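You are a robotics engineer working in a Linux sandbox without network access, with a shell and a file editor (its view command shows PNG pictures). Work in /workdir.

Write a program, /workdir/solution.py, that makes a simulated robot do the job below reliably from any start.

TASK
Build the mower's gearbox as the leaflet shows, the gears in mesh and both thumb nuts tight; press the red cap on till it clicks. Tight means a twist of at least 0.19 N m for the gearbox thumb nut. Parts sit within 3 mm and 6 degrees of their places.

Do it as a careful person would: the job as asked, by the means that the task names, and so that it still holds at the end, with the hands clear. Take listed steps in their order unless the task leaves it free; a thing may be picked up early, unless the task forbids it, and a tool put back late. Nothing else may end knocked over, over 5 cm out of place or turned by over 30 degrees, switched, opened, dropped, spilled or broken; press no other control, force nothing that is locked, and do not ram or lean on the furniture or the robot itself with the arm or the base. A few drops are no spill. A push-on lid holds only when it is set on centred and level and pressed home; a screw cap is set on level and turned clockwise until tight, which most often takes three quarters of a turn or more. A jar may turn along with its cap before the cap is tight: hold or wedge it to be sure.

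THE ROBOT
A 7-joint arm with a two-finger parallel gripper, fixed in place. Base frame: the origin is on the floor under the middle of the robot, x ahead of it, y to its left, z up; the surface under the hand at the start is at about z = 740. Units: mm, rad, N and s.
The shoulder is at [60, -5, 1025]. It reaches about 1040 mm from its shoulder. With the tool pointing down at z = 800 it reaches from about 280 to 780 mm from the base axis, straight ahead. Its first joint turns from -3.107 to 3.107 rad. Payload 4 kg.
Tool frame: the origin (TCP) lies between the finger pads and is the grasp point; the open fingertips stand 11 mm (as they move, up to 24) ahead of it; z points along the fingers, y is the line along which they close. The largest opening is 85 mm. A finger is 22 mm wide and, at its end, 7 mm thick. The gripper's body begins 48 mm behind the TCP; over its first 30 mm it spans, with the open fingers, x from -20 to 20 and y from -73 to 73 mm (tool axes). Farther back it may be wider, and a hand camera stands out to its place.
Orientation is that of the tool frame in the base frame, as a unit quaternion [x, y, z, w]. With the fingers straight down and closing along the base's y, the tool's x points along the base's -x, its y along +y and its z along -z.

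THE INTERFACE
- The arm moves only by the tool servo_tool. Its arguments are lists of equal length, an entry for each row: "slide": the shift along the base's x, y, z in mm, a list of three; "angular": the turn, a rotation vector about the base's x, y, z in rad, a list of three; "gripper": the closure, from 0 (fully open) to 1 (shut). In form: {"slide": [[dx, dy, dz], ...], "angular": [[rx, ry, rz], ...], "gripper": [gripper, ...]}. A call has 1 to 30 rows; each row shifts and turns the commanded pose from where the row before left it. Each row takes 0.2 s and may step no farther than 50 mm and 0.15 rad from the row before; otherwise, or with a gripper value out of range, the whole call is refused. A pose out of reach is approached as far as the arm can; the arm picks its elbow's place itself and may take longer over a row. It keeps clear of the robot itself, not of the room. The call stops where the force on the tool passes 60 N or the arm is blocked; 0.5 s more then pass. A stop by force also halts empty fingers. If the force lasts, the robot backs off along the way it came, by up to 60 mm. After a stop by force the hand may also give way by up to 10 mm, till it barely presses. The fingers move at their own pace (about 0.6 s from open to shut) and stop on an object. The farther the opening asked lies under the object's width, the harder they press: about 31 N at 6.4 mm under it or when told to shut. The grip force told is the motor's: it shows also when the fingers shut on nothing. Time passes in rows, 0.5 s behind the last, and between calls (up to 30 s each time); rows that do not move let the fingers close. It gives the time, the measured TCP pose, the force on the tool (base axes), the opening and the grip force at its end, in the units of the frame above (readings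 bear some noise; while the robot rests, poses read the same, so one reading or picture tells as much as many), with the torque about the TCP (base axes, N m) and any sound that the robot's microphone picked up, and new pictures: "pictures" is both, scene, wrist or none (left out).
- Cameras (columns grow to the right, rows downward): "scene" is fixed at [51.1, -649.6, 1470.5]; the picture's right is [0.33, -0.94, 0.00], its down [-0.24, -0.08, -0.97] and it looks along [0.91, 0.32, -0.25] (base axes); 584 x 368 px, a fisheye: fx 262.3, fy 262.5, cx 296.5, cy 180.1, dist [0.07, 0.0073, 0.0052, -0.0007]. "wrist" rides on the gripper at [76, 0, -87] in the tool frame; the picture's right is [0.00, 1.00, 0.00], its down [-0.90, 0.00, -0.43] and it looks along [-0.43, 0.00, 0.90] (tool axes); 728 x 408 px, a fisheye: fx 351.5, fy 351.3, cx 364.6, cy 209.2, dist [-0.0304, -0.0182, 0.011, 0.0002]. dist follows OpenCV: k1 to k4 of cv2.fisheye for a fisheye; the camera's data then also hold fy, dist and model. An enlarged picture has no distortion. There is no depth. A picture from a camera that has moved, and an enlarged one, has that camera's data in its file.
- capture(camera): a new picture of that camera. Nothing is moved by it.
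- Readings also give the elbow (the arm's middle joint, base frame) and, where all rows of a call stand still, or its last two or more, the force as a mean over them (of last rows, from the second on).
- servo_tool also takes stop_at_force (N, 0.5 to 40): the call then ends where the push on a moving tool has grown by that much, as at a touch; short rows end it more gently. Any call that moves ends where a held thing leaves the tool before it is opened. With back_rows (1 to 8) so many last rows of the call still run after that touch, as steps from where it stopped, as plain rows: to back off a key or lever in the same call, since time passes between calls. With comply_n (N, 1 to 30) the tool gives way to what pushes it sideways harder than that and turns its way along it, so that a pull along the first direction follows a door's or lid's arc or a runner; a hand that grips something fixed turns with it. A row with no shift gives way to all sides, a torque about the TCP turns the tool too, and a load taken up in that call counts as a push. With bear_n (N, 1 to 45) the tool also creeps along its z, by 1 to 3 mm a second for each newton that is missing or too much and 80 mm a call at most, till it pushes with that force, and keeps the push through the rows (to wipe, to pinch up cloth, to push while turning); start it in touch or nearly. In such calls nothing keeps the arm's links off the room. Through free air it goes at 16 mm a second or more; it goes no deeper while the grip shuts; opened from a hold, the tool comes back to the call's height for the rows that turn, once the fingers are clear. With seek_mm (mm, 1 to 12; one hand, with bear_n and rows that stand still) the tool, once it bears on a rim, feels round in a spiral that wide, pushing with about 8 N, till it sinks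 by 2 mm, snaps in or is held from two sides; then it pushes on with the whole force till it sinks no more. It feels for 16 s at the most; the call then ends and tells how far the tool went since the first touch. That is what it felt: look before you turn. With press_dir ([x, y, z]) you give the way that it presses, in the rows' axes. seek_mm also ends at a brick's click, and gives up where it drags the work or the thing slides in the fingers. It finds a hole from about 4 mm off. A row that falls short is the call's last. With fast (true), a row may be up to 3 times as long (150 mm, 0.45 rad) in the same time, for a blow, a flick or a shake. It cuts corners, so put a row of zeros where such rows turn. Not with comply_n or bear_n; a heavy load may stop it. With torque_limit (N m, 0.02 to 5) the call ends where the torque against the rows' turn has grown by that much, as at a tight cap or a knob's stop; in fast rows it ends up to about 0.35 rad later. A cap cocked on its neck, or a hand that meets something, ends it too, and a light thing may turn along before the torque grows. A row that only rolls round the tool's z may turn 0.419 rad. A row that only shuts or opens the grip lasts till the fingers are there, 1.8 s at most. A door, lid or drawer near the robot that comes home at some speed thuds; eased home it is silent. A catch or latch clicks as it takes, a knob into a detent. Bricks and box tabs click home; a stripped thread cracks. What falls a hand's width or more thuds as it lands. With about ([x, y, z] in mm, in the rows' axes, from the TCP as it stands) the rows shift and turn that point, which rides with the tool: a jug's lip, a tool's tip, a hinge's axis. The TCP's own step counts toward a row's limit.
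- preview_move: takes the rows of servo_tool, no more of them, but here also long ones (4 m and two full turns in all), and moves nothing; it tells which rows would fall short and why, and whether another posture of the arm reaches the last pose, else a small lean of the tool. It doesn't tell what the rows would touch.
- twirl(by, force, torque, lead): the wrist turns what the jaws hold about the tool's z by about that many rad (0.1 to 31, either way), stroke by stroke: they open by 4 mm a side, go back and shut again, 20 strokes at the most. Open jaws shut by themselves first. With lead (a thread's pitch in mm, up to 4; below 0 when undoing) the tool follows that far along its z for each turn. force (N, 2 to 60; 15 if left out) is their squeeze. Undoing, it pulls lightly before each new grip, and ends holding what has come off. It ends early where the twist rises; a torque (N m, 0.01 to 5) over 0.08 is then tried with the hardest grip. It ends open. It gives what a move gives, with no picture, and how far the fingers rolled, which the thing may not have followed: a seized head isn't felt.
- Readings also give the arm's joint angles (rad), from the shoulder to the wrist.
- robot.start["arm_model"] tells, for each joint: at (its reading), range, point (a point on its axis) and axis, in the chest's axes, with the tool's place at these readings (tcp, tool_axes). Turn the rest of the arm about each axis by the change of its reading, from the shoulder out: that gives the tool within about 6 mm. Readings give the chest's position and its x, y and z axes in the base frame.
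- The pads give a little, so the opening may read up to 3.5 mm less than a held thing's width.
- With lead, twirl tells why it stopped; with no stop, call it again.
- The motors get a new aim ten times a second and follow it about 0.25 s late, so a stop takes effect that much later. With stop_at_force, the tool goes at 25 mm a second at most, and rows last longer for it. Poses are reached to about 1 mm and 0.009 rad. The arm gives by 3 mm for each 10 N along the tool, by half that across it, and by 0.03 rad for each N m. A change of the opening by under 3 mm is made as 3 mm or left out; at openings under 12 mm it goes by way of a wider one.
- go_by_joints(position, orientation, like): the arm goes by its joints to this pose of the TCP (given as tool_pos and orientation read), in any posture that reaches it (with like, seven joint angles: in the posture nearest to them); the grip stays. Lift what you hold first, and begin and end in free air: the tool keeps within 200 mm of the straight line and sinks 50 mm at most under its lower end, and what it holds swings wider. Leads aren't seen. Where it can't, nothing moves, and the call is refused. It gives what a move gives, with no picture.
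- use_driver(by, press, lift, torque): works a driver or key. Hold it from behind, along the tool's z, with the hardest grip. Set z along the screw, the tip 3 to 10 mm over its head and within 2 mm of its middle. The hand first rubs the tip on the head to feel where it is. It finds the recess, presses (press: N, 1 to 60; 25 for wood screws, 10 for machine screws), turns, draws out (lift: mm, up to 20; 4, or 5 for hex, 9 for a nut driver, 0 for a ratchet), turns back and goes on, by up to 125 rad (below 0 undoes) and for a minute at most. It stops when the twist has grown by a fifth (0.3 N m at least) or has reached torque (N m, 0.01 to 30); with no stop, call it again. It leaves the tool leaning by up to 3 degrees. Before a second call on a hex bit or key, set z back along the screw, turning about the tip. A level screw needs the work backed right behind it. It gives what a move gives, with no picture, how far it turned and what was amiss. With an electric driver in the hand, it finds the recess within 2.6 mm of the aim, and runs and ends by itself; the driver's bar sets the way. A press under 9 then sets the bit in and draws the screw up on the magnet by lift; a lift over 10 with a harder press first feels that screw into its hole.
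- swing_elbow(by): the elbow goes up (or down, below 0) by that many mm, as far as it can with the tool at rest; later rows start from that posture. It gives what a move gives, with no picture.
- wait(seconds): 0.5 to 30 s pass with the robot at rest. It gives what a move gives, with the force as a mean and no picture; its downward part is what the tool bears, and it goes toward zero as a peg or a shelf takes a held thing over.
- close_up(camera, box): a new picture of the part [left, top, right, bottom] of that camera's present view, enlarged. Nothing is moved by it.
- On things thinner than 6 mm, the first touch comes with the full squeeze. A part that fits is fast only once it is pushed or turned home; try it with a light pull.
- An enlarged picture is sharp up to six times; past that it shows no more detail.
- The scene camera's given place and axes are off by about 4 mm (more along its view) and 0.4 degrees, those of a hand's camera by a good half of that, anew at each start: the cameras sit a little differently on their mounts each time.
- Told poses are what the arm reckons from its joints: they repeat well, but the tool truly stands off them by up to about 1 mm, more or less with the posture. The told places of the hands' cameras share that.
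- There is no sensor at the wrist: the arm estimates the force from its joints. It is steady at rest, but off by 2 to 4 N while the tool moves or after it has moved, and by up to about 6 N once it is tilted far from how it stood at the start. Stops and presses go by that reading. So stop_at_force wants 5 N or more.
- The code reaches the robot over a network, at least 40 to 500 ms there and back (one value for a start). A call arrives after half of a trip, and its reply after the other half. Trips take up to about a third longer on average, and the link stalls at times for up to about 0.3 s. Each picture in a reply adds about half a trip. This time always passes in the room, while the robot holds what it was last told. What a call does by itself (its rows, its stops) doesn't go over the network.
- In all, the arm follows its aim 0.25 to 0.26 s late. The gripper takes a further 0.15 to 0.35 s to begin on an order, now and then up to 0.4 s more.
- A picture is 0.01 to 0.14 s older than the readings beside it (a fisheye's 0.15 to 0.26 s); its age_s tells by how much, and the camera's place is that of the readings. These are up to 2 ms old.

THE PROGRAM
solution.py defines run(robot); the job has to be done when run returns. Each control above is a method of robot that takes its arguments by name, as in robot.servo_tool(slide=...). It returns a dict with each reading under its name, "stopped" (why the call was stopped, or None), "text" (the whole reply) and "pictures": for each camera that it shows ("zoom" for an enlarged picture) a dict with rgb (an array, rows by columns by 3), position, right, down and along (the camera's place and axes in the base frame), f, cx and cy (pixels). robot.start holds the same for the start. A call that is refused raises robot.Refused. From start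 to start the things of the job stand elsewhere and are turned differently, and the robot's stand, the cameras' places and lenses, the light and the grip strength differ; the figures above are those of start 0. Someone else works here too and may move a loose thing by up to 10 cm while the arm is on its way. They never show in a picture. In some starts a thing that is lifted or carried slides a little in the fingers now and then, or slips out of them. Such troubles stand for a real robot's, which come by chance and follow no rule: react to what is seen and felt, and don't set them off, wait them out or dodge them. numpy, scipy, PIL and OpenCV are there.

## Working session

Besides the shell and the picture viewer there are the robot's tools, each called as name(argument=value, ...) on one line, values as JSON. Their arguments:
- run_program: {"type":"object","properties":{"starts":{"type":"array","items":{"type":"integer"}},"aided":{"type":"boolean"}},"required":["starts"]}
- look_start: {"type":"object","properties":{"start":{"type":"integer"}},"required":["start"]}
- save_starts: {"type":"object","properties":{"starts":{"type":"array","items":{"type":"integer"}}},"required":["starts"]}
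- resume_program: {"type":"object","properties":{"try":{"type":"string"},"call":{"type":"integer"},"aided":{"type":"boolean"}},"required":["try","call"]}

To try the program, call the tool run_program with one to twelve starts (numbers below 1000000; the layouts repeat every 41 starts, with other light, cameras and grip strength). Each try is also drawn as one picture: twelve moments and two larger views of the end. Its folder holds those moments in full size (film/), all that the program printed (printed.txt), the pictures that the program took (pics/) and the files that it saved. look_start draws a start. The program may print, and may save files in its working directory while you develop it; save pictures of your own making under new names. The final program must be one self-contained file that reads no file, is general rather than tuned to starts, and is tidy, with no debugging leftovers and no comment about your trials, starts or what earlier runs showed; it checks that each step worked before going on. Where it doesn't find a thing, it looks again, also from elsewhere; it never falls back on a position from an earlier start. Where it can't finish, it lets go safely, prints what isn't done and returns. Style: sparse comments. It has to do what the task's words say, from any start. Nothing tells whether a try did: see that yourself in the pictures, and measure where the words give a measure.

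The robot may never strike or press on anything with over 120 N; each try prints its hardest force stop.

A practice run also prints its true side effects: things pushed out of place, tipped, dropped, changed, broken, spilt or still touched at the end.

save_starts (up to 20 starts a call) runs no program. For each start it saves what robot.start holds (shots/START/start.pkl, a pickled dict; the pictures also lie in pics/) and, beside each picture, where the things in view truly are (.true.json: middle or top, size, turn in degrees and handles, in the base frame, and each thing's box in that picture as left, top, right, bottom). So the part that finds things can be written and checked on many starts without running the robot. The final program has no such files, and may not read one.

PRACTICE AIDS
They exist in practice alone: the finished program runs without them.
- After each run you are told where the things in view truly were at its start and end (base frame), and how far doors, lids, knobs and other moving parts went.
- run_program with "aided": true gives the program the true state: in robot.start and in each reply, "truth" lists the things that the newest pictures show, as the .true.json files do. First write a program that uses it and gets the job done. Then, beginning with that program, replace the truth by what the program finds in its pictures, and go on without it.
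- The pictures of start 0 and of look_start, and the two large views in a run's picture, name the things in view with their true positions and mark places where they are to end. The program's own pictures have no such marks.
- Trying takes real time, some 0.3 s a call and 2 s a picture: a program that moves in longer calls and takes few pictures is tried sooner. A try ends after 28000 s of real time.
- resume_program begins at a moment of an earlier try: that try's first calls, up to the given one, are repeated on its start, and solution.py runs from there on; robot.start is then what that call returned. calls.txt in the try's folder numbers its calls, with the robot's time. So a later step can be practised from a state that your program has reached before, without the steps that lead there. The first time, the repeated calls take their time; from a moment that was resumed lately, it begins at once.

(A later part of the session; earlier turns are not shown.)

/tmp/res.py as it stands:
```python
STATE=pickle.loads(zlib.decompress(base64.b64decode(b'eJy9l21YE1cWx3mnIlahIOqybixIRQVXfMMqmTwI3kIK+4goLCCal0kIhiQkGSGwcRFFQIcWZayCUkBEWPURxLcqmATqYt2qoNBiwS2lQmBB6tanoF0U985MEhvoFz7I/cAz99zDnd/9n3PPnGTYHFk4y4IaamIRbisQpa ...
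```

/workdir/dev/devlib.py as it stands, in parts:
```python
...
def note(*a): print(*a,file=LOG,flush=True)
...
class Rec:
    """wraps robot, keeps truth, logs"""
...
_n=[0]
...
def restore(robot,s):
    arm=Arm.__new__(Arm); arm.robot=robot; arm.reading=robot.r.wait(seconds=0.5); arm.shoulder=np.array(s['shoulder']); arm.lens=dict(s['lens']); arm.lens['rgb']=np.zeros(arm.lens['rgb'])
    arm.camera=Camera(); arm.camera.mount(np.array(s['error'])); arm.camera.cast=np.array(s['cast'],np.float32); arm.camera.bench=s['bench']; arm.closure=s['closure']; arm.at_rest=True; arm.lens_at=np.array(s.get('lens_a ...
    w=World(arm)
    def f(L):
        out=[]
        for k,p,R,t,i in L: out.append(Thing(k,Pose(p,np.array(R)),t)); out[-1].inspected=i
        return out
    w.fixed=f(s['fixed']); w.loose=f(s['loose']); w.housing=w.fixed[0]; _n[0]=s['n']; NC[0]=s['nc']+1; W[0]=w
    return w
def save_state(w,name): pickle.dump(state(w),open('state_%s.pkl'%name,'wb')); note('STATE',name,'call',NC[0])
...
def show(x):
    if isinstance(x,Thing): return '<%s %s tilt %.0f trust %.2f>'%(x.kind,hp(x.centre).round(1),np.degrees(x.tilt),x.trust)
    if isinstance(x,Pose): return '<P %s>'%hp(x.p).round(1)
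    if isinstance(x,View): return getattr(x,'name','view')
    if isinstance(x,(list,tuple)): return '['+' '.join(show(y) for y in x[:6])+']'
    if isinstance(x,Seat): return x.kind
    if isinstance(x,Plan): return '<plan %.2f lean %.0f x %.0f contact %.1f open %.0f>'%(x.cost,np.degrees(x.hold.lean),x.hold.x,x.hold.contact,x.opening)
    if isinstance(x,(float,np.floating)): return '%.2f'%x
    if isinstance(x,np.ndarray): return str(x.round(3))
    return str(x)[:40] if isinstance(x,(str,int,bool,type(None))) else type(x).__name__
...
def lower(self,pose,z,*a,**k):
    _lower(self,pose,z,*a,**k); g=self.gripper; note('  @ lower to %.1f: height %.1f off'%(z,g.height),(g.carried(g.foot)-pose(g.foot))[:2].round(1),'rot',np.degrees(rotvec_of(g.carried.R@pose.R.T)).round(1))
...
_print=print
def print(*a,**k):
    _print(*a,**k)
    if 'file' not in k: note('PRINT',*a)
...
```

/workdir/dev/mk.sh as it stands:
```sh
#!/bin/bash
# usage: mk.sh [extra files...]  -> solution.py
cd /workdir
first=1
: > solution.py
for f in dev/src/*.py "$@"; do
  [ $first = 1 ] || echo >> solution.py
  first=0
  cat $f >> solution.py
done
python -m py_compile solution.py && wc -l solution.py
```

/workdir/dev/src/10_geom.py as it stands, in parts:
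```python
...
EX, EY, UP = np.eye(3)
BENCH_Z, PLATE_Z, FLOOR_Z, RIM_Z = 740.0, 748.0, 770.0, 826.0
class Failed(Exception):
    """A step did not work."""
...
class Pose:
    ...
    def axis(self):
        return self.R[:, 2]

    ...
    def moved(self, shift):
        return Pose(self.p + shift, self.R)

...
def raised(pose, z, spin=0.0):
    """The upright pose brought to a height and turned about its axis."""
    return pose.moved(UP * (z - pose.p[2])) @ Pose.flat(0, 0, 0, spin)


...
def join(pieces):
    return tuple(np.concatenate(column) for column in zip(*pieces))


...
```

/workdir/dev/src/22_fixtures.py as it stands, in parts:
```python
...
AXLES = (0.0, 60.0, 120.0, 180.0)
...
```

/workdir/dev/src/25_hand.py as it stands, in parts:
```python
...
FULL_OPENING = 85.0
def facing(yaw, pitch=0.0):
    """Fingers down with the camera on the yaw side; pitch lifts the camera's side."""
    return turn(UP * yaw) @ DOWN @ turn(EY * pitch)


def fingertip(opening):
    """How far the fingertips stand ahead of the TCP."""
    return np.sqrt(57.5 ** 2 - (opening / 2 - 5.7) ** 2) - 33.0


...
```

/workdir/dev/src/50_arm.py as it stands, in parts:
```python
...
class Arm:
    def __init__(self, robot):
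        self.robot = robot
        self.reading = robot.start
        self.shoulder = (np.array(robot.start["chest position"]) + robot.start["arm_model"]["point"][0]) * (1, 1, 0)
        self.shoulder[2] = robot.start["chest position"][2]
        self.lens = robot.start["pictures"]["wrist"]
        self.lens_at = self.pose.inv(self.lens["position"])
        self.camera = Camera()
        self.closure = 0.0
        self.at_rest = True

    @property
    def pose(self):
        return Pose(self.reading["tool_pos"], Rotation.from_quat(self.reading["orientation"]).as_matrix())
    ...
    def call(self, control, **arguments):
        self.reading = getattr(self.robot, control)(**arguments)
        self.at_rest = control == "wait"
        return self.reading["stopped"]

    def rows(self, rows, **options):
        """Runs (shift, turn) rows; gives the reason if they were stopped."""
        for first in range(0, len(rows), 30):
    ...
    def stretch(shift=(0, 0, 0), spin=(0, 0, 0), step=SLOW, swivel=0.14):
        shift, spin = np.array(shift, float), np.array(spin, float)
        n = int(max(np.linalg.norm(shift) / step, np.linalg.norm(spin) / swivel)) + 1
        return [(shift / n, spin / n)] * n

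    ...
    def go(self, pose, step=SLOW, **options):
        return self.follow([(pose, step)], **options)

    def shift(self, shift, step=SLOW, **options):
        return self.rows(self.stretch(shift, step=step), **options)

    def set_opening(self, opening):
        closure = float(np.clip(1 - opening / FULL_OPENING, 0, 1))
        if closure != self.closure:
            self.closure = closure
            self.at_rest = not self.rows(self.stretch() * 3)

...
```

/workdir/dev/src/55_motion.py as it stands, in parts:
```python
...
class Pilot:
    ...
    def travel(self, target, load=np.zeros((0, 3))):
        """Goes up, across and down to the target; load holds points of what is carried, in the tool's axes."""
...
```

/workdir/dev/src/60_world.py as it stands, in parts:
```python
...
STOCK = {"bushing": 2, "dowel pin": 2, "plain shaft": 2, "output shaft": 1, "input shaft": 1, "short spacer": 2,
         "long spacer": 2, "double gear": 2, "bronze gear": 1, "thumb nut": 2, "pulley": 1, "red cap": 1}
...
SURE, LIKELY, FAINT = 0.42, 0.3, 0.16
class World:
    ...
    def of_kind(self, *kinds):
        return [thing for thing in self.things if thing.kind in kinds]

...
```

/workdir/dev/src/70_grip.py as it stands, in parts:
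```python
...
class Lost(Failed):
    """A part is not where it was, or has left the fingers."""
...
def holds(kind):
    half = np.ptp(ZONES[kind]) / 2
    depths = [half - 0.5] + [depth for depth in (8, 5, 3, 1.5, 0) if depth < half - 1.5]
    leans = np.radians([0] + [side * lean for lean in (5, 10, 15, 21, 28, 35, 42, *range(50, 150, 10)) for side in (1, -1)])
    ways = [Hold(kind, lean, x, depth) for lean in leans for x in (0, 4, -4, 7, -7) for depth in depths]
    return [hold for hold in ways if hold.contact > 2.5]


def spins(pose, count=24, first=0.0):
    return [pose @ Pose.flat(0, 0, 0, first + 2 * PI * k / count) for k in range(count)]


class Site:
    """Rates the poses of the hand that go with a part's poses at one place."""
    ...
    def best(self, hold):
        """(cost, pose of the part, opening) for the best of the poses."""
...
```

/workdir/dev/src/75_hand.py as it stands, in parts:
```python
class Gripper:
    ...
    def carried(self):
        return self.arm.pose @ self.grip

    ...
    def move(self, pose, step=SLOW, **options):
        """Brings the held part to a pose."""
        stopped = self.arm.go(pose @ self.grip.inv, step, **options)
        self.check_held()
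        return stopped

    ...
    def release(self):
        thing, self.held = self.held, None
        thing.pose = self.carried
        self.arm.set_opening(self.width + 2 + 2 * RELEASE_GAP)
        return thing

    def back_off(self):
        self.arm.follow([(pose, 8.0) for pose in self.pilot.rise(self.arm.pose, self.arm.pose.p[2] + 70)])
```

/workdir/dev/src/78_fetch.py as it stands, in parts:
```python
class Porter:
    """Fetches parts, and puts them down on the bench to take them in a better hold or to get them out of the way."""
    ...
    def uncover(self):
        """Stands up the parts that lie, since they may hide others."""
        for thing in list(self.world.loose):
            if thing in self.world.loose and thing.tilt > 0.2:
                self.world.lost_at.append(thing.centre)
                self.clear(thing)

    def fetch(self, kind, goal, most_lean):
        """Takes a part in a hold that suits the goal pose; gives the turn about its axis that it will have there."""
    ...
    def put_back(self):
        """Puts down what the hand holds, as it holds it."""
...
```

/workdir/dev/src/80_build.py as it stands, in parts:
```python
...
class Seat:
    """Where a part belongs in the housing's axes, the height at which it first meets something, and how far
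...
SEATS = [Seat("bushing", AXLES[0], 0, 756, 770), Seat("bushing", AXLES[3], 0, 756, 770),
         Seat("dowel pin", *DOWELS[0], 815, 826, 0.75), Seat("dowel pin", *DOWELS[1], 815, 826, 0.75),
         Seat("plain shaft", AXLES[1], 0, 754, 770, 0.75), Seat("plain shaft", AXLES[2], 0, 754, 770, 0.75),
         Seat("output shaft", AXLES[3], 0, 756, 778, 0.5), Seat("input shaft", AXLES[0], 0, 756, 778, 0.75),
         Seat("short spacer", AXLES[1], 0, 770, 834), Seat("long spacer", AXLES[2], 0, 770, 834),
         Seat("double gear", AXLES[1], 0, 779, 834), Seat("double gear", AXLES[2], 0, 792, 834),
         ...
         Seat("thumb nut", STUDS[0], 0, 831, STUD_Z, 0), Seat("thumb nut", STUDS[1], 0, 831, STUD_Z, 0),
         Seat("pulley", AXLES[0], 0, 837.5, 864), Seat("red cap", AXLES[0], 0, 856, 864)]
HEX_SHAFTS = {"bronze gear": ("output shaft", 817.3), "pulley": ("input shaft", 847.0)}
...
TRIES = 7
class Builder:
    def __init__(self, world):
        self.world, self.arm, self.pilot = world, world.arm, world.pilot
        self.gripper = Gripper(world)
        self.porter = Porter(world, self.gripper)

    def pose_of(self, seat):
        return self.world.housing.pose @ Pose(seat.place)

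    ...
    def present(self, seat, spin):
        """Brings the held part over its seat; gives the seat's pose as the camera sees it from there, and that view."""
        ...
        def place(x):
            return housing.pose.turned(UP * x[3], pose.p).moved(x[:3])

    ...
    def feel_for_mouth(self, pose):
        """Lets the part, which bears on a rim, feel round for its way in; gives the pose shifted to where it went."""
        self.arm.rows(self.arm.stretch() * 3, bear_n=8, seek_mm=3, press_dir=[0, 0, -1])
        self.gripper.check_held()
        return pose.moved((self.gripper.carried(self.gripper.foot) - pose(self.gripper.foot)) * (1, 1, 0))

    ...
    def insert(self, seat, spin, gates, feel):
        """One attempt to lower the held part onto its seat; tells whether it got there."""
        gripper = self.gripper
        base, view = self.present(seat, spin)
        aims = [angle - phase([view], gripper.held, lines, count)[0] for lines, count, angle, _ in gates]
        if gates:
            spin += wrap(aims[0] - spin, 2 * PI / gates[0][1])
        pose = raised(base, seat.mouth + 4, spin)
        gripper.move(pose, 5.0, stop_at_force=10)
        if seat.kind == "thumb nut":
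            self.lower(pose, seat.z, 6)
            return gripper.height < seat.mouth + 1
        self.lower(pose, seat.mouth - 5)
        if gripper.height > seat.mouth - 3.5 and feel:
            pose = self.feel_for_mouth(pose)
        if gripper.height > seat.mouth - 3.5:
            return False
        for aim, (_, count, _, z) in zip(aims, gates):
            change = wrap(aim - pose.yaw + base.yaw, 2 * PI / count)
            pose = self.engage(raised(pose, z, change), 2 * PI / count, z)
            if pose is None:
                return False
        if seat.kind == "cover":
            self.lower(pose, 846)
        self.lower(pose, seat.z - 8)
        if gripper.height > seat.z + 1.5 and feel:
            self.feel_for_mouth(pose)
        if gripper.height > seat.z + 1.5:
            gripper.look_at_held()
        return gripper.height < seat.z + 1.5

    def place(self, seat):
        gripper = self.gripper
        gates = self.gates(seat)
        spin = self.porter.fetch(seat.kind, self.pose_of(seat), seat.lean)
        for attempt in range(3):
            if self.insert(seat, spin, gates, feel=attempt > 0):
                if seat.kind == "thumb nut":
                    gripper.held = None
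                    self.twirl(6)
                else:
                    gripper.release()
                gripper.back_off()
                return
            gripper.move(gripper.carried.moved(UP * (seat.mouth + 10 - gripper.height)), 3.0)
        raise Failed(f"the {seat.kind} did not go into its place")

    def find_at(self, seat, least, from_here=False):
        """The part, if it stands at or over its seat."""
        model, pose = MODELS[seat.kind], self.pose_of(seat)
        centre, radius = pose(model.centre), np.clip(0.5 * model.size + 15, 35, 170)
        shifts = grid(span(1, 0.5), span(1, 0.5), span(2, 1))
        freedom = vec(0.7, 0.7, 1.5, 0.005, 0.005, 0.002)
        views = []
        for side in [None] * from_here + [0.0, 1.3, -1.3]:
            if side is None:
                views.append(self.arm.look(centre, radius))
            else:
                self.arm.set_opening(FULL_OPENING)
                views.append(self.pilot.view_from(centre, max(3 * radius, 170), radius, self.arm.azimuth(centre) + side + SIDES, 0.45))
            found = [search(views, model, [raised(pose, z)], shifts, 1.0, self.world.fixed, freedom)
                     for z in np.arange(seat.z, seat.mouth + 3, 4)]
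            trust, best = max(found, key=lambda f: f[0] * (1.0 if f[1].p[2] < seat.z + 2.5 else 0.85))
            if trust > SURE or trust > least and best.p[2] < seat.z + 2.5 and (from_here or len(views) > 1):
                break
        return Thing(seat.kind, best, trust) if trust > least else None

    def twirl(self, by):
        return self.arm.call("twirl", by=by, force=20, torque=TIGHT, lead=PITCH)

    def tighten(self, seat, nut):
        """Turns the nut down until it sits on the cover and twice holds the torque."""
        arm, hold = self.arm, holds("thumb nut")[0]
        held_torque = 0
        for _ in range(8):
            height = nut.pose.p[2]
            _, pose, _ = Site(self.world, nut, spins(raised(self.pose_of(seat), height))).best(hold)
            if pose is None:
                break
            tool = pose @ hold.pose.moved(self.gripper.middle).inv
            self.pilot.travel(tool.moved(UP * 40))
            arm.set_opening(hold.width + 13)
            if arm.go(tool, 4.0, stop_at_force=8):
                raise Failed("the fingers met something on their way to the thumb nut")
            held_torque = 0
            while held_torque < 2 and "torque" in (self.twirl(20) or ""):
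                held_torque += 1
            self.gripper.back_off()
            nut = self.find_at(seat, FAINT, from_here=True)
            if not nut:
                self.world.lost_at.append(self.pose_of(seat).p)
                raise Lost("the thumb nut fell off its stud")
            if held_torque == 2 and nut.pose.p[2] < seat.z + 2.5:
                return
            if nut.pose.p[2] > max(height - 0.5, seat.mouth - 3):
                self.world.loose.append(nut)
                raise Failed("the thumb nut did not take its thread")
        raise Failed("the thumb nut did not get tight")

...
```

```bash
cd /workdir; cat > dev/lg.sh <<'E'
#!/bin/bash
# lg.sh run [all] : tidied log; without 'all' only the notes and the stopped calls
f=$(ls -d /workdir/runs/$1*|head -1)/log.txt
s() { sed 's/ | joints allow[^|]*//; s/joints allow[^|]*//; s/; the commanded pose now lies on the row.s line, as far along as the tool got//; s/the force on the tool changed by as much as was asked/FORCE/; s/mean force: \[[^]]*\]//; s/ T \[[^]]*\]//; s/  */ /g' $f; }
if [ "$2" = all ]; then s; else s | grep -v -E '^> (take|locate|present|release|insert|settle|find_at|gather|inspect|angle_of|engage)|^< (gather|release|present)|^STATE' | awk '!/^ #/ || /twirl|bear_n|sound|click|thud|blocked|passed|left the/'; fi
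E
dev/lg.sh 019 | cut -c1-330
```

```text
===== 17 thumb nut t 1290.1
> fetch thumb nut <P [247. 0. 831.]> 0
< inspect v125 <thumb nut [-141.4 85.3 751.6] tilt 80 trust 0.63> true [-141.7 84.3 752. ] tilt 79 z [736.0, 768.0] yaw 181 3s
> put_aside <thumb nut [-141.4 85.3 751.6] tilt 80 trust 0.63> Site
! locate Lost('the thumb nut is no longer where it was')
! take Lost('the thumb nut is no longer where it was')
! put_aside Lost('the thumb nut is no longer where it was')
! fetch Lost('the thumb nut is no longer where it was')
PRINT Trouble: the thumb nut is no longer where it was.
< find_at None 10s
< settle False 10s
> fetch thumb nut <P [247. 0. 831.]> 0
< inspect v131 <thumb nut [-170.2 26.8 751.7] tilt 80 trust 0.66> true [-170.7 26.3 752. ] tilt 80 z [734.0, 769.0] yaw -82 2s
> put_aside <thumb nut [-170.2 26.8 751.7] tilt 80 trust 0.66> Site
< locate None <thumb nut [-169.3 26.9 751.6] tilt 80 trust 0.66> true [-170.7 26.3 752. ] tilt 80 z [734.0, 769.0] yaw -82 0s
< locate None <thumb nut [-169.6 26.9 751.3] tilt 81 trust 0.66> true [-170.7 26.3 752. ] tilt 80 z [734.0, 769.0] yaw -82 0s
< take None <thumb nut [-169.5 26.9 751. ] tilt 81 trust 0.66> true [-170.7 26.3 752. ] tilt 80 z [734.0, 769.0] yaw -82 7s
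 sight [ 0.2 -0.6 0.1] [ 0. 0.1 -0. ] score 0.67 <thumb nut [-280. 19.6 785.8] tilt 0 trust 0.66> true [-279.6 19.1 786. ] tilt 1 z [770.0, 802.0] yaw -79
< put_aside True <thumb nut [-280. 20. 756.] tilt 0 trust 0.66> true [-279.6 19.1 786. ] tilt 1 z [770.0, 802.0] yaw -79 15s
< inspect v135 <thumb nut [-279.5 20.4 756. ] tilt 0 trust 0.53> true [-279.6 20.1 756. ] tilt 0 z [740.0, 772.0] yaw -79 3s
< locate None <thumb nut [-279.5 20.6 756. ] tilt 0 trust 0.53> true [-279.6 20.1 756. ] tilt 0 z [740.0, 772.0] yaw -79 0s
< locate None <thumb nut [-279.9 20.5 756. ] tilt 0 trust 0.53> true [-279.6 20.1 756. ] tilt 0 z [740.0, 772.0] yaw -79 0s
< take None <thumb nut [-279.7 20.7 756. ] tilt 0 trust 0.53> true [-279.6 20.1 756. ] tilt 0 z [740.0, 772.0] yaw -79 7s
< fetch 0.00 29s
 sight [-0. -0.3 0.3] [-0. 0.3 -0. ] score 0.47 <thumb nut [246.5 0.2 871.1] tilt 0 trust 0.53> true [246.4 -0.2 872. ] tilt 0 z [855.0, 888.0] yaw 101
 @ lower to 831.0: height 838.3 off [0.2 0.1] rot [-0.2 0. -0.1]
< insert bool 7s
 #680 t1447 twirl {'by': 6, 'force': 20, 'torque': 0.33, 'lead': 1.25} -> [246.9 0.3 883. ] F [-0.3, -0.5, 1.9] w 38.4 0.1 | fingers rolled: 6.004 | strokes: 4
 #681 t1449 9 rows [ 0. 0. 70.] [0. 0. 0.] g0.80 -> [247.1 0.7 921.2] F [-2.6, 1.1, 0.5] w 17.3 0.1 | stopped in row 5: the held thing left the tool; the commanded pose is now the measured one
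< find_at <thumb nut [247.1 0.4 853.7] tilt 0 trust 0.43> 4s
 #693 t1528 twirl {'by': 20, 'force': 20, 'torque': 0.33, 'lead': 1.25} -> [247.2 0.2 880.2] F [-1.5, -0.2, 2.0] w 38.4 0.0 | fingers rolled: 15.184 | strokes: 6
< find_at <thumb nut [247.8 0.9 848.6] tilt 0 trust 0.43> 1s
 #702 t1559 twirl {'by': 20, 'force': 20, 'torque': 0.33, 'lead': 1.25} -> [245.1 -0.6 931.3] F [-0.6, -1.0, 1.3] w 0.0 30.6 | fingers rolled: 0.0 | strokes: 0 | stopped: the jaws are shut, and hold nothing
< find_at <thumb nut [246.1 0.7 849. ] tilt 0 trust 0.33> 1s
 #711 t1649 twirl {'by': 20, 'force': 20, 'torque': 0.33, 'lead': 1.25} -> [246.6 -0.1 876.7] F [-1.0, -0.3, 0.8] w 38.4 0.0 | fingers rolled: 15.184 | strokes: 6
< find_at <thumb nut [247.5 -0.1 849.1] tilt 0 trust 0.47> 1s
 #720 t1680 twirl {'by': 20, 'force': 20, 'torque': 0.33, 'lead': 1.25} -> [244.9 -1.5 928.6] F [-2.0, -0.5, 1.3] w 0.0 31.4 | fingers rolled: 0.0 | strokes: 0 | stopped: the jaws are shut, and hold nothing
< find_at <thumb nut [246. 0.6 846.8] tilt 0 trust 0.34> 1s
 #729 t1723 twirl {'by': 20, 'force': 20, 'torque': 0.33, 'lead': 1.25} -> [246.4 0.5 874.8] F [-0.7, -0.9, 1.6] w 38.4 0.0 | fingers rolled: 1.606 | strokes: 3 | stopped: the twist at the wrist rose to the torque asked for
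 #730 t1734 twirl {'by': 20, 'force': 20, 'torque': 0.33, 'lead': 1.25} -> [245.9 1.1 874.7] F [-1.5, -0.5, 1.2] w 38.4 0.0 | fingers rolled: 0.017 | strokes: 2 | stopped: the twist at the wrist rose to the torque asked for
< find_at <thumb nut [247.4 -0.1 848.6] tilt 0 trust 0.36> 2s
< settle True 102s
===== 18 pulley t 1737.7
 [ 5.07 0.71 96.6 ]
 [ 4.8 1.19 96.6 ]
 [ 4.53 1.66 96.6 ]
 [ 4.25 2.14 96.6 ]
 [ 3.98 2.61 96.6 ]
 [ 3.7 3.09 96.6 ]
 [ 3.43 3.56 96.6 ]
 [ 3.15 4.04 96.6 ]
 [ 2.88 4.51 96.6 ]
 [ 2.47 4.75 96.6 ]
 [ 1.92 4.75 96.6 ]
 [ 1.37 4.75 96.6 ]
 [ 0.82 4.75 96.6 ]
 [ 0.27 4.75 96.6 ]
 [-0.27 4.75 96.6 ]
 [-0.82 4.75 96.6 ]
 [-1.37 4.75 96.6 ]
 [-1.92 4.75 96.6 ]
 [-2.47 4.75 96.6 ]
 [-2.88 4.51 96.6 ]
 [-3.15 4.04 96.6 ]
 [-3.43 3.56 96.6 ]
 [-3.7 3.09 96.6 ]
 [-3.98 2.61 96.6 ]
 [-4.25 2.14 96.6 ]
 [-4.53 1.66 96.6 ]
 [-4.8 1.19 96.6 ]
 [-5.07 0.71 96.6 ]
 [-5.35 0.24 96.6 ]
 [-5.35 -0.24 96.6 ]
 [-5.07 -0.71 96.6 ]
 [-4.8 -1.19 96.6 ]
 [-4.53 -1.66 96.6 ]
 [-4.25 -2.14 96.6 ]
 [-3.98 -2.61 96.6 ]
 [-3.7 -3.09 96.6 ]
 [-3.43 -3.56 96.6 ]
 [-3.15 -4.04 96.6 ]
 [-2.88 -4.51 96.6 ]
 [-2.47 -4.75 96.6 ]
 [-1.92 -4.75 96.6 ]
 [-1.37 -4.75 96.6 ]
 [-0.82 -4.75 96.6 ]
 [-0.27 -4.75 96.6 ]
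 [ 0.27 -4.75 96.6 ]
 [ 0.82 -4.75 96.6 ]
 [ 1.37 -4.75 96.6 ]
 [ 1.92 -4.75 96.6 ]
 [ 2.47 -4.75 96.6 ]
 [ 2.88 -4.51 96.6 ]
 [ 3.15 -4.04 96.6 ]
 [ 3.43 -3.56 96.6 ]
 [ 3.7 -3.09 96.6 ]
 [ 3.98 -2.61 96.6 ]
 [ 4.25 -2.14 96.6 ]
 [ 4.53 -1.66 96.6 ]
 [ 4.8 -1.19 96.6 ]
 [ 5.07 -0.71 96.6 ]
 [ 5.35 -0.24 96.6 ]
 [ 5.49 0. 96.1 ]
 [ 5.49 0. 95.1 ]
 [ 5.49 0. 94.1 ]
 [ 5.49 0. 93.1 ]
 [ 5.49 0. 92.1 ]
 [ 5.49 0. 91.1 ]
 [ 2.74 4.75 96.1 ]
 [ 2.74 4.75 95.1 ]
 [ 2.74 4.75 94.1 ]
 [ 2.74 4.75 93.1 ]
 [ 2.74 4.75 92.1 ]
 [ 2.74 4.75 91.1 ]
 [-2.74 4.75 96.1 ]
 [-2.74 4.75 95.1 ]
 [-2.74 4.75 94.1 ]
 [-2.74 4.75 93.1 ]
 [-2.74 4.75 92.1 ]
 [-2.74 4.75 91.1 ]
 [-5.49 0. 96.1 ]
 [-5.49 0. 95.1 ]
 [-5.49 0. 94.1 ]
 [-5.49 0. 93.1 ]
 [-5.49 0. 92.1 ]
 [-5.49 0. 91.1 ]
 [-2.74 -4.75 96.1 ]
 [-2.74 -4.75 95.1 ]
 [-2.74 -4.75 94.1 ]
 [-2.74 -4.75 93.1 ]
 [-2.74 -4.75 92.1 ]
 [-2.74 -4.75 91.1 ]
 [ 2.74 -4.75 96.1 ]
 [ 2.74 -4.75 95.1 ]
 [ 2.74 -4.75 94.1 ]
 [ 2.74 -4.75 93.1 ]
 [ 2.74 -4.75 92.1 ]
 [ 2.74 -4.75 91.1 ]] [[-0.5 0.87 0. ]
 [-0.5 0.87 0. ]
 [-0.5 0.87 0. ]
 [-0.5 0.87 0. ]
 [-0.5 0.87 0. ]
 [-0.5 0.87 0. ]
 [-0.5 0.87 0. ]
 [-0.5 0.87 0. ]
 [-0.5 0.87 0. ]
 [-0.5 0.87 0. ]
 [-1. 0. 0. ]
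 [-1. 0. 0. ]
 [-1. 0. 0. ]
 [-1. 0. 0. ]
 [-1. 0. 0. ]
 [-1. 0. 0. ]
 [-1. 0. 0. ]
 [-1. 0. 0. ]
 [-1. 0. 0. ]
 [-1. 0. 0. ]
 [-0.5 -0.87 0. ]
 [-0.5 -0.87 0. ]
 [-0.5 -0.87 0. ]
 [-0.5 -0.87 0. ]
 [-0.5 -0.87 0. ]
 [-0.5 -0.87 0. ]
 [-0.5 -0.87 0. ]
 [-0.5 -0.87 0. ]
 [-0.5 -0.87 0. ]
 [-0.5 -0.87 0. ]
 [ 0.5 -0.87 0. ]
 [ 0.5 -0.87 0. ]
 [ 0.5 -0.87 0. ]
 [ 0.5 -0.87 0. ]
 [ 0.5 -0.87 0. ]
 [ 0.5 -0.87 0. ]
 [ 0.5 -0.87 0. ]
 [ 0.5 -0.87 0. ]
 [ 0.5 -0.87 0. ]
 [ 0.5 -0.87 0. ]
 [ 1. -0. 0. ]
 [ 1. -0. 0. ]
 [ 1. -0. 0. ]
 [ 1. -0. 0. ]
 [ 1. -0. 0. ]
 [ 1. -0. 0. ]
 [ 1. -0. 0. ]
 [ 1. -0. 0. ]
 [ 1. -0. 0. ]
 [ 1. -0. 0. ]
 [ 0.5 0.87 0. ]
 [ 0.5 0.87 0. ]
 [ 0.5 0.87 0. ]
 [ 0.5 0.87 0. ]
 [ 0.5 0.87 0. ]
 [ 0.5 0.87 0. ]
 [ 0.5 0.87 0. ]
 [ 0.5 0.87 0. ]
 [ 0.5 0.87 0. ]
 [ 0.5 0.87 0. ]
 [ 0. 0. -1. ]
 [ 0. 0. -1. ]
 [ 0. 0. -1. ]
 [ 0. 0. -1. ]
 [ 0. 0. -1. ]
 [ 0. 0. -1. ]
 [ 0. 0. -1. ]
 [ 0. 0. -1. ]
 [ 0. 0. -1. ]
 [ 0. 0. -1. ]
 [ 0. 0. -1. ]
 [ 0. 0. -1. ]
 [ 0. 0. -1. ]
 [ 0. 0. -1. ]
 [ 0. 0. -1. ]
 [ 0. 0. -1. ]
 [ 0. 0. -1. ]
 [ 0. 0. -1. ]
 [ 0. 0. -1. ]
 [ 0. 0. -1. ]
 [ 0. 0. -1. ]
 [ 0. 0. -1. ]
 [ 0. 0. -1. ]
 [ 0. 0. -1. ]
 [ 0. 0. -1. ]
 [ 0. 0. -1. ]
 [ 0. 0. -1. ]
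 [ 0. 0. -1. ]
 [ 0. 0. -1. ]
 [ 0. 0. -1. ]
 [ 0. 0. -1. ]
 [ 0. 0. -1. ]
 [ 0. 0. -1. ]
 [ 0. 0. -1. ]
 [ 0. 0. -1. ]
 [ 0. 0. -1. ]]] 6
 phase input shaft 6 56.3 contrast 0.22 true [ -0.6 -0.5 810. ] tilt 0 z [756.0, 864.0] yaw 85
< angle_of 0.98 <input shaft [ -0.1 0.2 810. ] tilt 0 trust 0.54> true [ -0.6 -0.5 810. ] tilt 0 z [756.0, 864.0] yaw 85 3s
> fetch pulley <P [ 0. 0. 837.5]> 0.27
< inspect v147 <pulley [346.4 53.5 748.9] tilt 0 trust 0.63> true [346.3 53. 749. ] tilt 0 z [740.0, 758.0] yaw 258 2s
< locate None <pulley [346.4 53.2 748.9] tilt 0 trust 0.63> true [346.3 53. 749. ] tilt 0 z [740.0, 758.0] yaw 258 0s
< locate None <pulley [346.4 52.9 748.9] tilt 0 trust 0.63> true [346.3 53. 749. ] tilt 0 z [740.0, 758.0] yaw 258 0s
< take None <pulley [346.4 53.3 748.5] tilt 0 trust 0.63> true [346.3 53. 749. ] tilt 0 z [740.0, 758.0] yaw 258 7s
< fetch -0.52 12s
 [ 5.38 0.68 17.8 ]
 [ 5.12 1.14 17.8 ]
 [ 4.86 1.59 17.8 ]
 [ 4.59 2.04 17.8 ]
 [ 4.33 2.5 17.8 ]
 [ 4.07 2.96 17.8 ]
 [ 3.81 3.41 17.8 ]
 [ 3.54 3.86 17.8 ]
 [ 3.28 4.32 17.8 ]
 [ 3.02 4.77 17.8 ]
 [ 2.62 5. 17.8 ]
 [ 2.1 5. 17.8 ]
 [ 1.57 5. 17.8 ]
 [ 1.05 5. 17.8 ]
 [ 0.53 5. 17.8 ]
 [ 0. 5. 17.8 ]
 [-0.53 5. 17.8 ]
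 [-1.05 5. 17.8 ]
 [-1.57 5. 17.8 ]
 [-2.1 5. 17.8 ]
 [-2.62 5. 17.8 ]
 [-3.02 4.77 17.8 ]
 [-3.28 4.32 17.8 ]
 [-3.54 3.86 17.8 ]
 [-3.81 3.41 17.8 ]
 [-4.07 2.96 17.8 ]
 [-4.33 2.5 17.8 ]
 [-4.59 2.04 17.8 ]
 [-4.86 1.59 17.8 ]
 [-5.12 1.14 17.8 ]
 [-5.38 0.68 17.8 ]
 [-5.64 0.23 17.8 ]
 [-5.64 -0.23 17.8 ]
 [-5.38 -0.68 17.8 ]
 [-5.12 -1.14 17.8 ]
 [-4.86 -1.59 17.8 ]
 [-4.59 -2.04 17.8 ]
 [-4.33 -2.5 17.8 ]
 [-4.07 -2.96 17.8 ]
 [-3.81 -3.41 17.8 ]
 [-3.54 -3.86 17.8 ]
 [-3.28 -4.32 17.8 ]
 [-3.02 -4.77 17.8 ]
 [-2.62 -5. 17.8 ]
 [-2.1 -5. 17.8 ]
 [-1.57 -5. 17.8 ]
 [-1.05 -5. 17.8 ]
 [-0.53 -5. 17.8 ]
 [-0. -5. 17.8 ]
 [ 0.53 -5. 17.8 ]
 [ 1.05 -5. 17.8 ]
 [ 1.57 -5. 17.8 ]
 [ 2.1 -5. 17.8 ]
 [ 2.62 -5. 17.8 ]
 [ 3.02 -4.77 17.8 ]
 [ 3.28 -4.32 17.8 ]
 [ 3.54 -3.86 17.8 ]
 [ 3.81 -3.41 17.8 ]
 [ 4.07 -2.96 17.8 ]
 [ 4.33 -2.5 17.8 ]
 [ 4.59 -2.04 17.8 ]
 [ 4.86 -1.59 17.8 ]
 [ 5.12 -1.14 17.8 ]
 [ 5.38 -0.68 17.8 ]
 [ 5.64 -0.23 17.8 ]
 [ 5.77 0. 17.3 ]
 [ 5.77 0. 16.3 ]
 [ 5.77 0. 15.3 ]
 [ 5.77 0. 14.3 ]
 [ 5.77 0. 13.3 ]
 [ 5.77 0. 12.3 ]
 [ 2.89 5. 17.3 ]
 [ 2.89 5. 16.3 ]
 [ 2.89 5. 15.3 ]
 [ 2.89 5. 14.3 ]
 [ 2.89 5. 13.3 ]
 [ 2.89 5. 12.3 ]
 [-2.89 5. 17.3 ]
 [-2.89 5. 16.3 ]
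 [-2.89 5. 15.3 ]
 [-2.89 5. 14.3 ]
 [-2.89 5. 13.3 ]
 [-2.89 5. 12.3 ]
 [-5.77 0. 17.3 ]
 [-5.77 0. 16.3 ]
 [-5.77 0. 15.3 ]
 [-5.77 0. 14.3 ]
 [-5.77 0. 13.3 ]
 [-5.77 0. 12.3 ]
 [-2.89 -5. 17.3 ]
 [-2.89 -5. 16.3 ]
 [-2.89 -5. 15.3 ]
 [-2.89 -5. 14.3 ]
 [-2.89 -5. 13.3 ]
 [-2.89 -5. 12.3 ]
 [ 2.89 -5. 17.3 ]
 [ 2.89 -5. 16.3 ]
 [ 2.89 -5. 15.3 ]
 [ 2.89 -5. 14.3 ]
 [ 2.89 -5. 13.3 ]
 [ 2.89 -5. 12.3 ]] [[-0.5 0.87 0. ]
 [-0.5 0.87 0. ]
 [-0.5 0.87 0. ]
 [-0.5 0.87 0. ]
 [-0.5 0.87 0. ]
 [-0.5 0.87 0. ]
 [-0.5 0.87 0. ]
 [-0.5 0.87 0. ]
 [-0.5 0.87 0. ]
 [-0.5 0.87 0. ]
 [-0.5 0.87 0. ]
 [-1. 0. 0. ]
 [-1. 0. 0. ]
 [-1. 0. 0. ]
 [-1. 0. 0. ]
 [-1. 0. 0. ]
 [-1. 0. 0. ]
 [-1. 0. 0. ]
 [-1. 0. 0. ]
 [-1. 0. 0. ]
 [-1. 0. 0. ]
 [-1. 0. 0. ]
 [-0.5 -0.87 0. ]
 [-0.5 -0.87 0. ]
 [-0.5 -0.87 0. ]
 [-0.5 -0.87 0. ]
 [-0.5 -0.87 0. ]
 [-0.5 -0.87 0. ]
 [-0.5 -0.87 0. ]
 [-0.5 -0.87 0. ]
 [-0.5 -0.87 0. ]
 [-0.5 -0.87 0. ]
 [-0.5 -0.87 0. ]
 [ 0.5 -0.87 0. ]
 [ 0.5 -0.87 0. ]
 [ 0.5 -0.87 0. ]
 [ 0.5 -0.87 0. ]
 [ 0.5 -0.87 0. ]
 [ 0.5 -0.87 0. ]
 [ 0.5 -0.87 0. ]
 [ 0.5 -0.87 0. ]
 [ 0.5 -0.87 0. ]
 [ 0.5 -0.87 0. ]
 [ 0.5 -0.87 0. ]
 [ 1. -0. 0. ]
 [ 1. -0. 0. ]
 [ 1. -0. 0. ]
 [ 1. -0. 0. ]
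 [ 1. -0. 0. ]
 [ 1. -0. 0. ]
 [ 1. -0. 0. ]
 [ 1. -0. 0. ]
 [ 1. -0. 0. ]
 [ 1. -0. 0. ]
 [ 1. -0. 0. ]
 [ 0.5 0.87 0. ]
 [ 0.5 0.87 0. ]
 [ 0.5 0.87 0. ]
 [ 0.5 0.87 0. ]
 [ 0.5 0.87 0. ]
 [ 0.5 0.87 0. ]
 [ 0.5 0.87 0. ]
 [ 0.5 0.87 0. ]
 [ 0.5 0.87 0. ]
 [ 0.5 0.87 0. ]
 [ 0.5 0.87 0. ]
 [ 0. 0. -1. ]
 [ 0. 0. -1. ]
 [ 0. 0. -1. ]
 [ 0. 0. -1. ]
 [ 0. 0. -1. ]
 [ 0. 0. -1. ]
 [ 0. 0. -1. ]
 [ 0. 0. -1. ]
 [ 0. 0. -1. ]
 [ 0. 0. -1. ]
 [ 0. 0. -1. ]
 [ 0. 0. -1. ]
 [ 0. 0. -1. ]
 [ 0. 0. -1. ]
 [ 0. 0. -1. ]
 [ 0. 0. -1. ]
 [ 0. 0. -1. ]
 [ 0. 0. -1. ]
 [ 0. 0. -1. ]
 [ 0. 0. -1. ]
 [ 0. 0. -1. ]
 [ 0. 0. -1. ]
 [ 0. 0. -1. ]
 [ 0. 0. -1. ]
 [ 0. 0. -1. ]
 [ 0. 0. -1. ]
 [ 0. 0. -1. ]
 [ 0. 0. -1. ]
 [ 0. 0. -1. ]
 [ 0. 0. -1. ]
 [ 0. 0. -1. ]
 [ 0. 0. -1. ]
 [ 0. 0. -1. ]
 [ 0. 0. -1. ]
 [ 0. 0. -1. ]
 [ 0. 0. -1. ]]] 6 0.98 847.00]]
 sight [-0.2 -0.6 0.1] [-0.1 -0.4 0. ] score 0.73 <pulley [ 1.1 0.2 887.2] tilt 0 trust 0.63> true [ 0.4 -0.5 888. ] tilt 0 z [879.0, 897.0] yaw -42
 phase pulley 6 48.5 contrast 0.21 true [ 0.4 -0.5 888. ] tilt 0 z [879.0, 897.0] yaw -42
 @ lower to 859.0: height 859.5 off [0.1 0.3] rot [-0.2 0. 0.2]
 @ lower to 847.0: height 846.1 off [-0.2 0.1] rot [ 0.2 0.1 -0.1]
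< engage <P [ 0.5 0.3 847. ]> 1s
 @ lower to 829.5: height 835.7 off [-0.3 0.6] rot [ 0.1 -0.3 0.1]
< insert bool 7s
< find_at <pulley [ 0.1 -0.2 845.2] tilt 0 trust 0.73> 2s
< settle True 2s
> fetch red cap <P [ 0. 0. 856.]> 0.27
< inspect v152 <red cap [420.5 131.2 746.2] tilt 0 trust 0.78> true [420.2 131.1 747. ] tilt 0 z [740.0, 754.0] yaw -27 4s
< locate None <red cap [420.7 130.8 746.2] tilt 0 trust 0.78> true [420.2 131.1 747. ] tilt 0 z [740.0, 754.0] yaw -27 0s
< locate None <red cap [420.7 131.3 746.2] tilt 0 trust 0.78> true [420.2 131.1 747. ] tilt 0 z [740.0, 754.0] yaw -27 0s
< take None <red cap [420.5 131.2 745.7] tilt 0 trust 0.78> true [420.2 131.1 747. ] tilt 0 z [740.0, 754.0] yaw -27 6s
< fetch 0.00 10s
 sight [ 0.1 -0.3 -0.6] [ 0. -0.5 0. ] score 0.56 <red cap [ 0.9 0.1 886. ] tilt 0 trust 0.78> true [ 0.4 -0.5 886. ] tilt 0 z [879.0, 893.0] yaw -57
 @ lower to 845.0: height 856.9 off [0.3 0.6] rot [ 0.1 -0.3 0. ]
 #789 t1841 8 rows [0. 0. 0.] [0. 0. 0.] g0.86 {'bear_n': 10, 'press_dir': [0, 0, -1]} -> [ -4.2 0.4 882.8] F [-3.3, -0.2, 9.7] w 20.0 30.8 
856.5846013656776 {'stopped': None} ['stopped', 'text', 'time', 'tool_pos', 'orientation', 'wrist_force', 'mean force', 'wrist_torque', 'grip_width', 'finger_force', 'joint angles', 'elbow', "
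true [ -0.6 0.5 863. ] tilt 1 z [856.0, 870.0] yaw -57
 #792 t1844 8 rows [0. 0. 0.] [0. 0. 0.] g0.86 {'bear_n': 15, 'press_dir': [0, 0, -1]} -> [ -4.4 0.3 881.6] F [-3.8, 0.3, 15.0] w 20.0 31.1 | heard: snap
855.3846013656777 {'stopped': None} ['stopped', 'text', 'time', 'tool_pos', 'orientation', 'wrist_force', 'mean force', 'wrist_torque', 'grip_width', 'finger_force', 'joint angles', 'elbow', "
true [ -0.6 -0.5 862. ] tilt 1 z [855.0, 869.0] yaw -57
 #795 t1848 8 rows [0. 0. 0.] [0. 0. 0.] g0.86 {'bear_n': 20, 'press_dir': [0, 0, -1]} -> [ -4.4 0.4 881.5] F [-4.9, 0.2, 19.1] w 20.0 31.4 
855.279492251964 {'stopped': None} ['stopped', 'text', 'time', 'tool_pos', 'orientation', 'wrist_force', 'mean force', 'wrist_torque', 'grip_width', 'finger_force', 'joint angles', 'elbow', "
true [ -0.6 -0.5 862. ] tilt 0 z [855.0, 869.0] yaw -57
 #798 t1852 8 rows [0. 0. 0.] [0. 0. 0.] g0.86 {'bear_n': 25, 'press_dir': [0, 0, -1]} -> [ -4.4 0.1 880.2] F [-5.7, 0.3, 24.4] w 20.0 31.2 
853.9907628183739 {'stopped': None} ['stopped', 'text', 'time', 'tool_pos', 'orientation', 'wrist_force', 'mean force', 'wrist_torque', 'grip_width', 'finger_force', 'joint angles', 'elbow', "
true [ -0.6 -0.5 862. ] tilt 0 z [855.0, 869.0] yaw -58
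< find_at <red cap [ -0.5 -0.2 862. ] tilt 0 trust 0.81> 1s
```

```bash
cd /workdir; grep -h "'stopped', 'text'" runs/019_start24/log.txt | sed -n 2p | cut -c150-600; python - <<'E'
def sub(f,a,b,n=1):
    s=open(f).read(); assert s.count(a)>=1,(f,a); open(f,'w').write(s.replace(a,b) if n==0 else s.replace(a,b,n))
f='/workdir/dev/devlib.py'
sub(f,"if isinstance(x,np.ndarray): return str(x.round(3))","if isinstance(x,np.ndarray): return str(x.round(3)) if x.size<8 else 'arr'\n    if isinstance(x,np.bool_): return str(x)")
sub(f,"arm.at_rest=True;","arm.at_rest=True; arm.clicks=0;")
f='/workdir/dev/src/50_arm.py'
sub(f,'''        self.at_rest = control == "wait"
''','''        self.at_rest = control == "wait"
        self.clicks += any(sound in str(self.reading.get("heard")) for sound in ("click", "snap"))
        if control == "twirl":
            self.closure = 1 - self.opening / FULL_OPENING
''')
sub(f,'''        self.at_rest = True

''','''        self.at_rest = True
        self.clicks = 0

''')
sub(f,'''    def set_opening(self''','''    def bear_down(self, force, **options):
        return self.rows(self.stretch() * 8, bear_n=force, press_dir=[0, 0, -1], **options)

    def set_opening(self''')
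f='/workdir/dev/src/80_build.py'
sub(f,'837.5, 864), Seat("red cap", AXLES[0], 0, 856, 864)]','836, 864), Seat("red cap", AXLES[0], 0, 855, 864)]')
sub(f,'self.arm.rows(self.arm.stretch() * 3, bear_n=8, seek_mm=3, press_dir=[0, 0, -1])','self.arm.bear_down(8, seek_mm=3)')
s=open(f).read()
a=s.index('    def place(self'); b=s.index('    def find_at(')
s=s[:a]+'''    def place(self, seat):
        gripper = self.gripper
        gates = self.gates(seat)
        spin = self.porter.fetch(seat.kind, self.pose_of(seat), seat.lean)
        for attempt in range(3):
            if self.insert(seat, spin, gates, feel=attempt > 0):
                if seat.kind == "thumb nut":
                    gripper.held = None
                    self.twirl(6)
                else:
                    gripper.release()
                gripper.back_off()
                return
            gripper.move(gripper.carried.moved(UP * (seat.mouth + 10 - gripper.height)), 3.0)
        raise Failed(f"the {seat.kind} did not go into its place")

'''+s[b:]
a=s.index('    def tighten(self')
s=s[:a]+'''    def hand_over(self, part, hold):
        """The hand's pose for a hold on a part that stands on its seat's axis."""
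        _, pose, _ = Site(self.world, part, spins(part.pose)).best(hold)
        if pose is None:
            raise Failed(f"the hand has no room at the {part.kind}")
        return pose @ hold.pose.moved(self.gripper.middle).inv

    def tighten(self, seat, nut):
        """Turns the nut down until it sits on the cover and twice holds the torque."""
        arm, hold = self.arm, holds("thumb nut")[0]
        for attempt in range(7):
            nut.pose = raised(self.pose_of(seat), nut.pose.p[2])
            tool = self.hand_over(nut, hold)
            self.pilot.travel(tool.moved(UP * 40))
            arm.set_opening(hold.width + 13)
            if arm.go(tool, 4.0, stop_at_force=8):
                raise Failed("the fingers met something on their way to the thumb nut")
            tight = all("torque" in (self.twirl(15) or "") for _ in range(2))
            self.gripper.back_off()
            nut = self.find_at(seat, FAINT, from_here=True)
            if not nut:
                self.world.lost_at.append(self.pose_of(seat).p)
                raise Lost("the thumb nut fell off its stud")
            if nut.pose.p[2] < seat.z + 3.5:
                if tight:
                    return
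            elif attempt > 1 and nut.pose.p[2] > seat.mouth - 4:
                self.world.loose.append(nut)
                raise Failed("the thumb nut did not take its thread")
        raise Failed("the thumb nut did not get tight")

    def press(self, force):
        clicks = self.arm.clicks
        self.arm.bear_down(force)
        self.cap_clicked |= self.arm.clicks > clicks

    def press_cap(self, seat, cap):
        """Presses on the cap with the shut fingertips."""
        tool = self.hand_over(cap, holds("red cap")[0])
        tool = Pose(self.pose_of(seat).p * (1, 1, 0) + UP * (cap.pose.p[2] + cap.model.height + fingertip(0)), facing(tool.yaw))
        self.pilot.travel(tool.moved(UP * 30))
        self.arm.set_opening(0)
        self.arm.go(tool.moved(UP * -8), 2.0, stop_at_force=6)
        for force in (20, 32, 44):
            if not self.cap_clicked:
                self.press(force)
        self.gripper.back_off()

    def settle(self, seat, least, from_here=False):
        """Checks that the part is in its place and finishes fitting it."""
        part = self.find_at(seat, least, from_here)
        if part and seat.kind == "red cap" and not self.cap_clicked:
            self.press_cap(seat, part)
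            part = self.find_at(seat, least)
        if not part:
            return False
        if seat.kind == "thumb nut":
            self.tighten(seat, part)
        elif part.pose.p[2] > seat.z + 2.5:
            self.world.loose.append(part)
            return False
        part.pose = self.pose_of(seat)
        self.world.fixed.append(part)
        return True

    def recover(self):
        self.gripper.back_off()
        if self.gripper.held:
            self.porter.put_back()

    def install(self, seat):
        for attempt in range(TRIES):
            try:
                if attempt:
                    self.recover()
                    if self.tried is seat and self.settle(seat, LIKELY):
                        return
                self.place(seat)
                if self.settle(seat, FAINT, from_here=True):
                    return
                self.world.lost_at.append(self.pose_of(seat).p)
            except Failed as trouble:
                print(f"Trouble: {trouble}.")
        raise Failed(f"the {seat.kind} could not be fitted")

    def withdraw(self):
        """Leaves the hand empty, open and clear of the work."""
        try:
            self.recover()
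        except Failed:
            if self.gripper.held:
                self.arm.shift(UP * (BENCH_Z - self.gripper.height), 2.0, stop_at_force=6)
                self.gripper.release()
        self.gripper.back_off()
        self.arm.set_opening(FULL_OPENING)
        self.gripper.back_off()


def run(robot):
    world = World(Arm(robot))
    builder = Builder(world)
    to_do = list(SEATS)
    try:
        world.take_stock()
        if any(len(world.of_kind(kind)) < count for kind, count in STOCK.items()):
            builder.porter.uncover()
        while to_do:
            builder.install(to_do[0])
            to_do.pop(0)
        print("The gearbox is built.")
    except (Failed, robot.Refused) as trouble:
        print(f"Stopped: {trouble}. Not fitted: {', '.join(seat.kind for seat in to_do)}.")
    finally:
        builder.withdraw()
'''
s=s.replace('''        self.porter = Porter(world, self.gripper)
''','''        self.porter = Porter(world, self.gripper)
        self.tried = None
        self.cap_clicked = False
''')
s=s.replace('''        for attempt in range(3):
            if self.insert(''','''        self.tried = seat
        for attempt in range(3):
            if self.insert(''')
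s=s.replace('''        self.lower(pose, seat.mouth - 5)
''','''        self.lower(pose, seat.mouth - 5)
''')
s=s.replace('''        if seat.kind == "cover":
            self.lower(pose, 846)
''','''        if seat.kind == "red cap":
            self.cap_clicked = False
            self.lower(pose, seat.z - 8, 6)
            if gripper.height > seat.z + 4:
                return False
            self.press(22)
            return True
        if seat.kind == "cover":
            self.lower(pose, 846)
''')
open(f,'w').write(s)
E
cat > dev/p1.py <<'E'
_run=run
_take_stock=World.take_stock
def take_stock(w):
    _take_stock(w); save_state(w,'00')
    note('stock: missing',{k:n-len(w.of_kind(k)) for k,n in STOCK.items() if n!=len(w.of_kind(k))})
World.take_stock=take_stock
def run(robot):
    t=time.time(); _run(Rec(robot)); _print('calls',NC[0],'views',_n[0],'real %.0f'%(time.time()-t))
E
dev/mk.sh dev/devlib.py dev/p1.py
```

```text
 'finger_force', 'joint angles', 'elbow', "joints allow a turn about the tool's z of", 'chest position', 'chest axes', 'heard', 'truth', 'pictures']
2201 solution.py
```

```bash
cd /workdir; python - <<'E'
def sub(f,a,b,n=1):
    s=open(f).read(); assert s.count(a)>=1,(f,a); open(f,'w').write(s.replace(a,b) if n==0 else s.replace(a,b,n))
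sub('/workdir/dev/devlib.py',"arm.clicks=0;","arm.clicked=False;")
f='/workdir/dev/src/50_arm.py'
sub(f,'self.clicks += any(','self.clicked |= any(')
sub(f,'self.clicks = 0','self.clicked = False')
f='/workdir/dev/src/80_build.py'
sub(f,'''    def press(self, force):
        clicks = self.arm.clicks
        self.arm.bear_down(force)
        self.cap_clicked |= self.arm.clicks > clicks

''','')
sub(f,'''            self.cap_clicked = False
            self.lower(''','''            self.lower(''')
sub(f,'''        self.cap_clicked = False
''','')
sub(f,'self.press(22)','self.arm.bear_down(22)')
sub(f,'self.press(force)','self.arm.bear_down(force)')
sub(f,'self.cap_clicked','self.arm.clicked',0)
sub(f,'''        base, view = self.present(seat, spin)
''','''        self.arm.clicked = False
        base, view = self.present(seat, spin)
''')
E
dev/mk.sh dev/devlib.py dev/p1.py
```

```text
2195 solution.py
```

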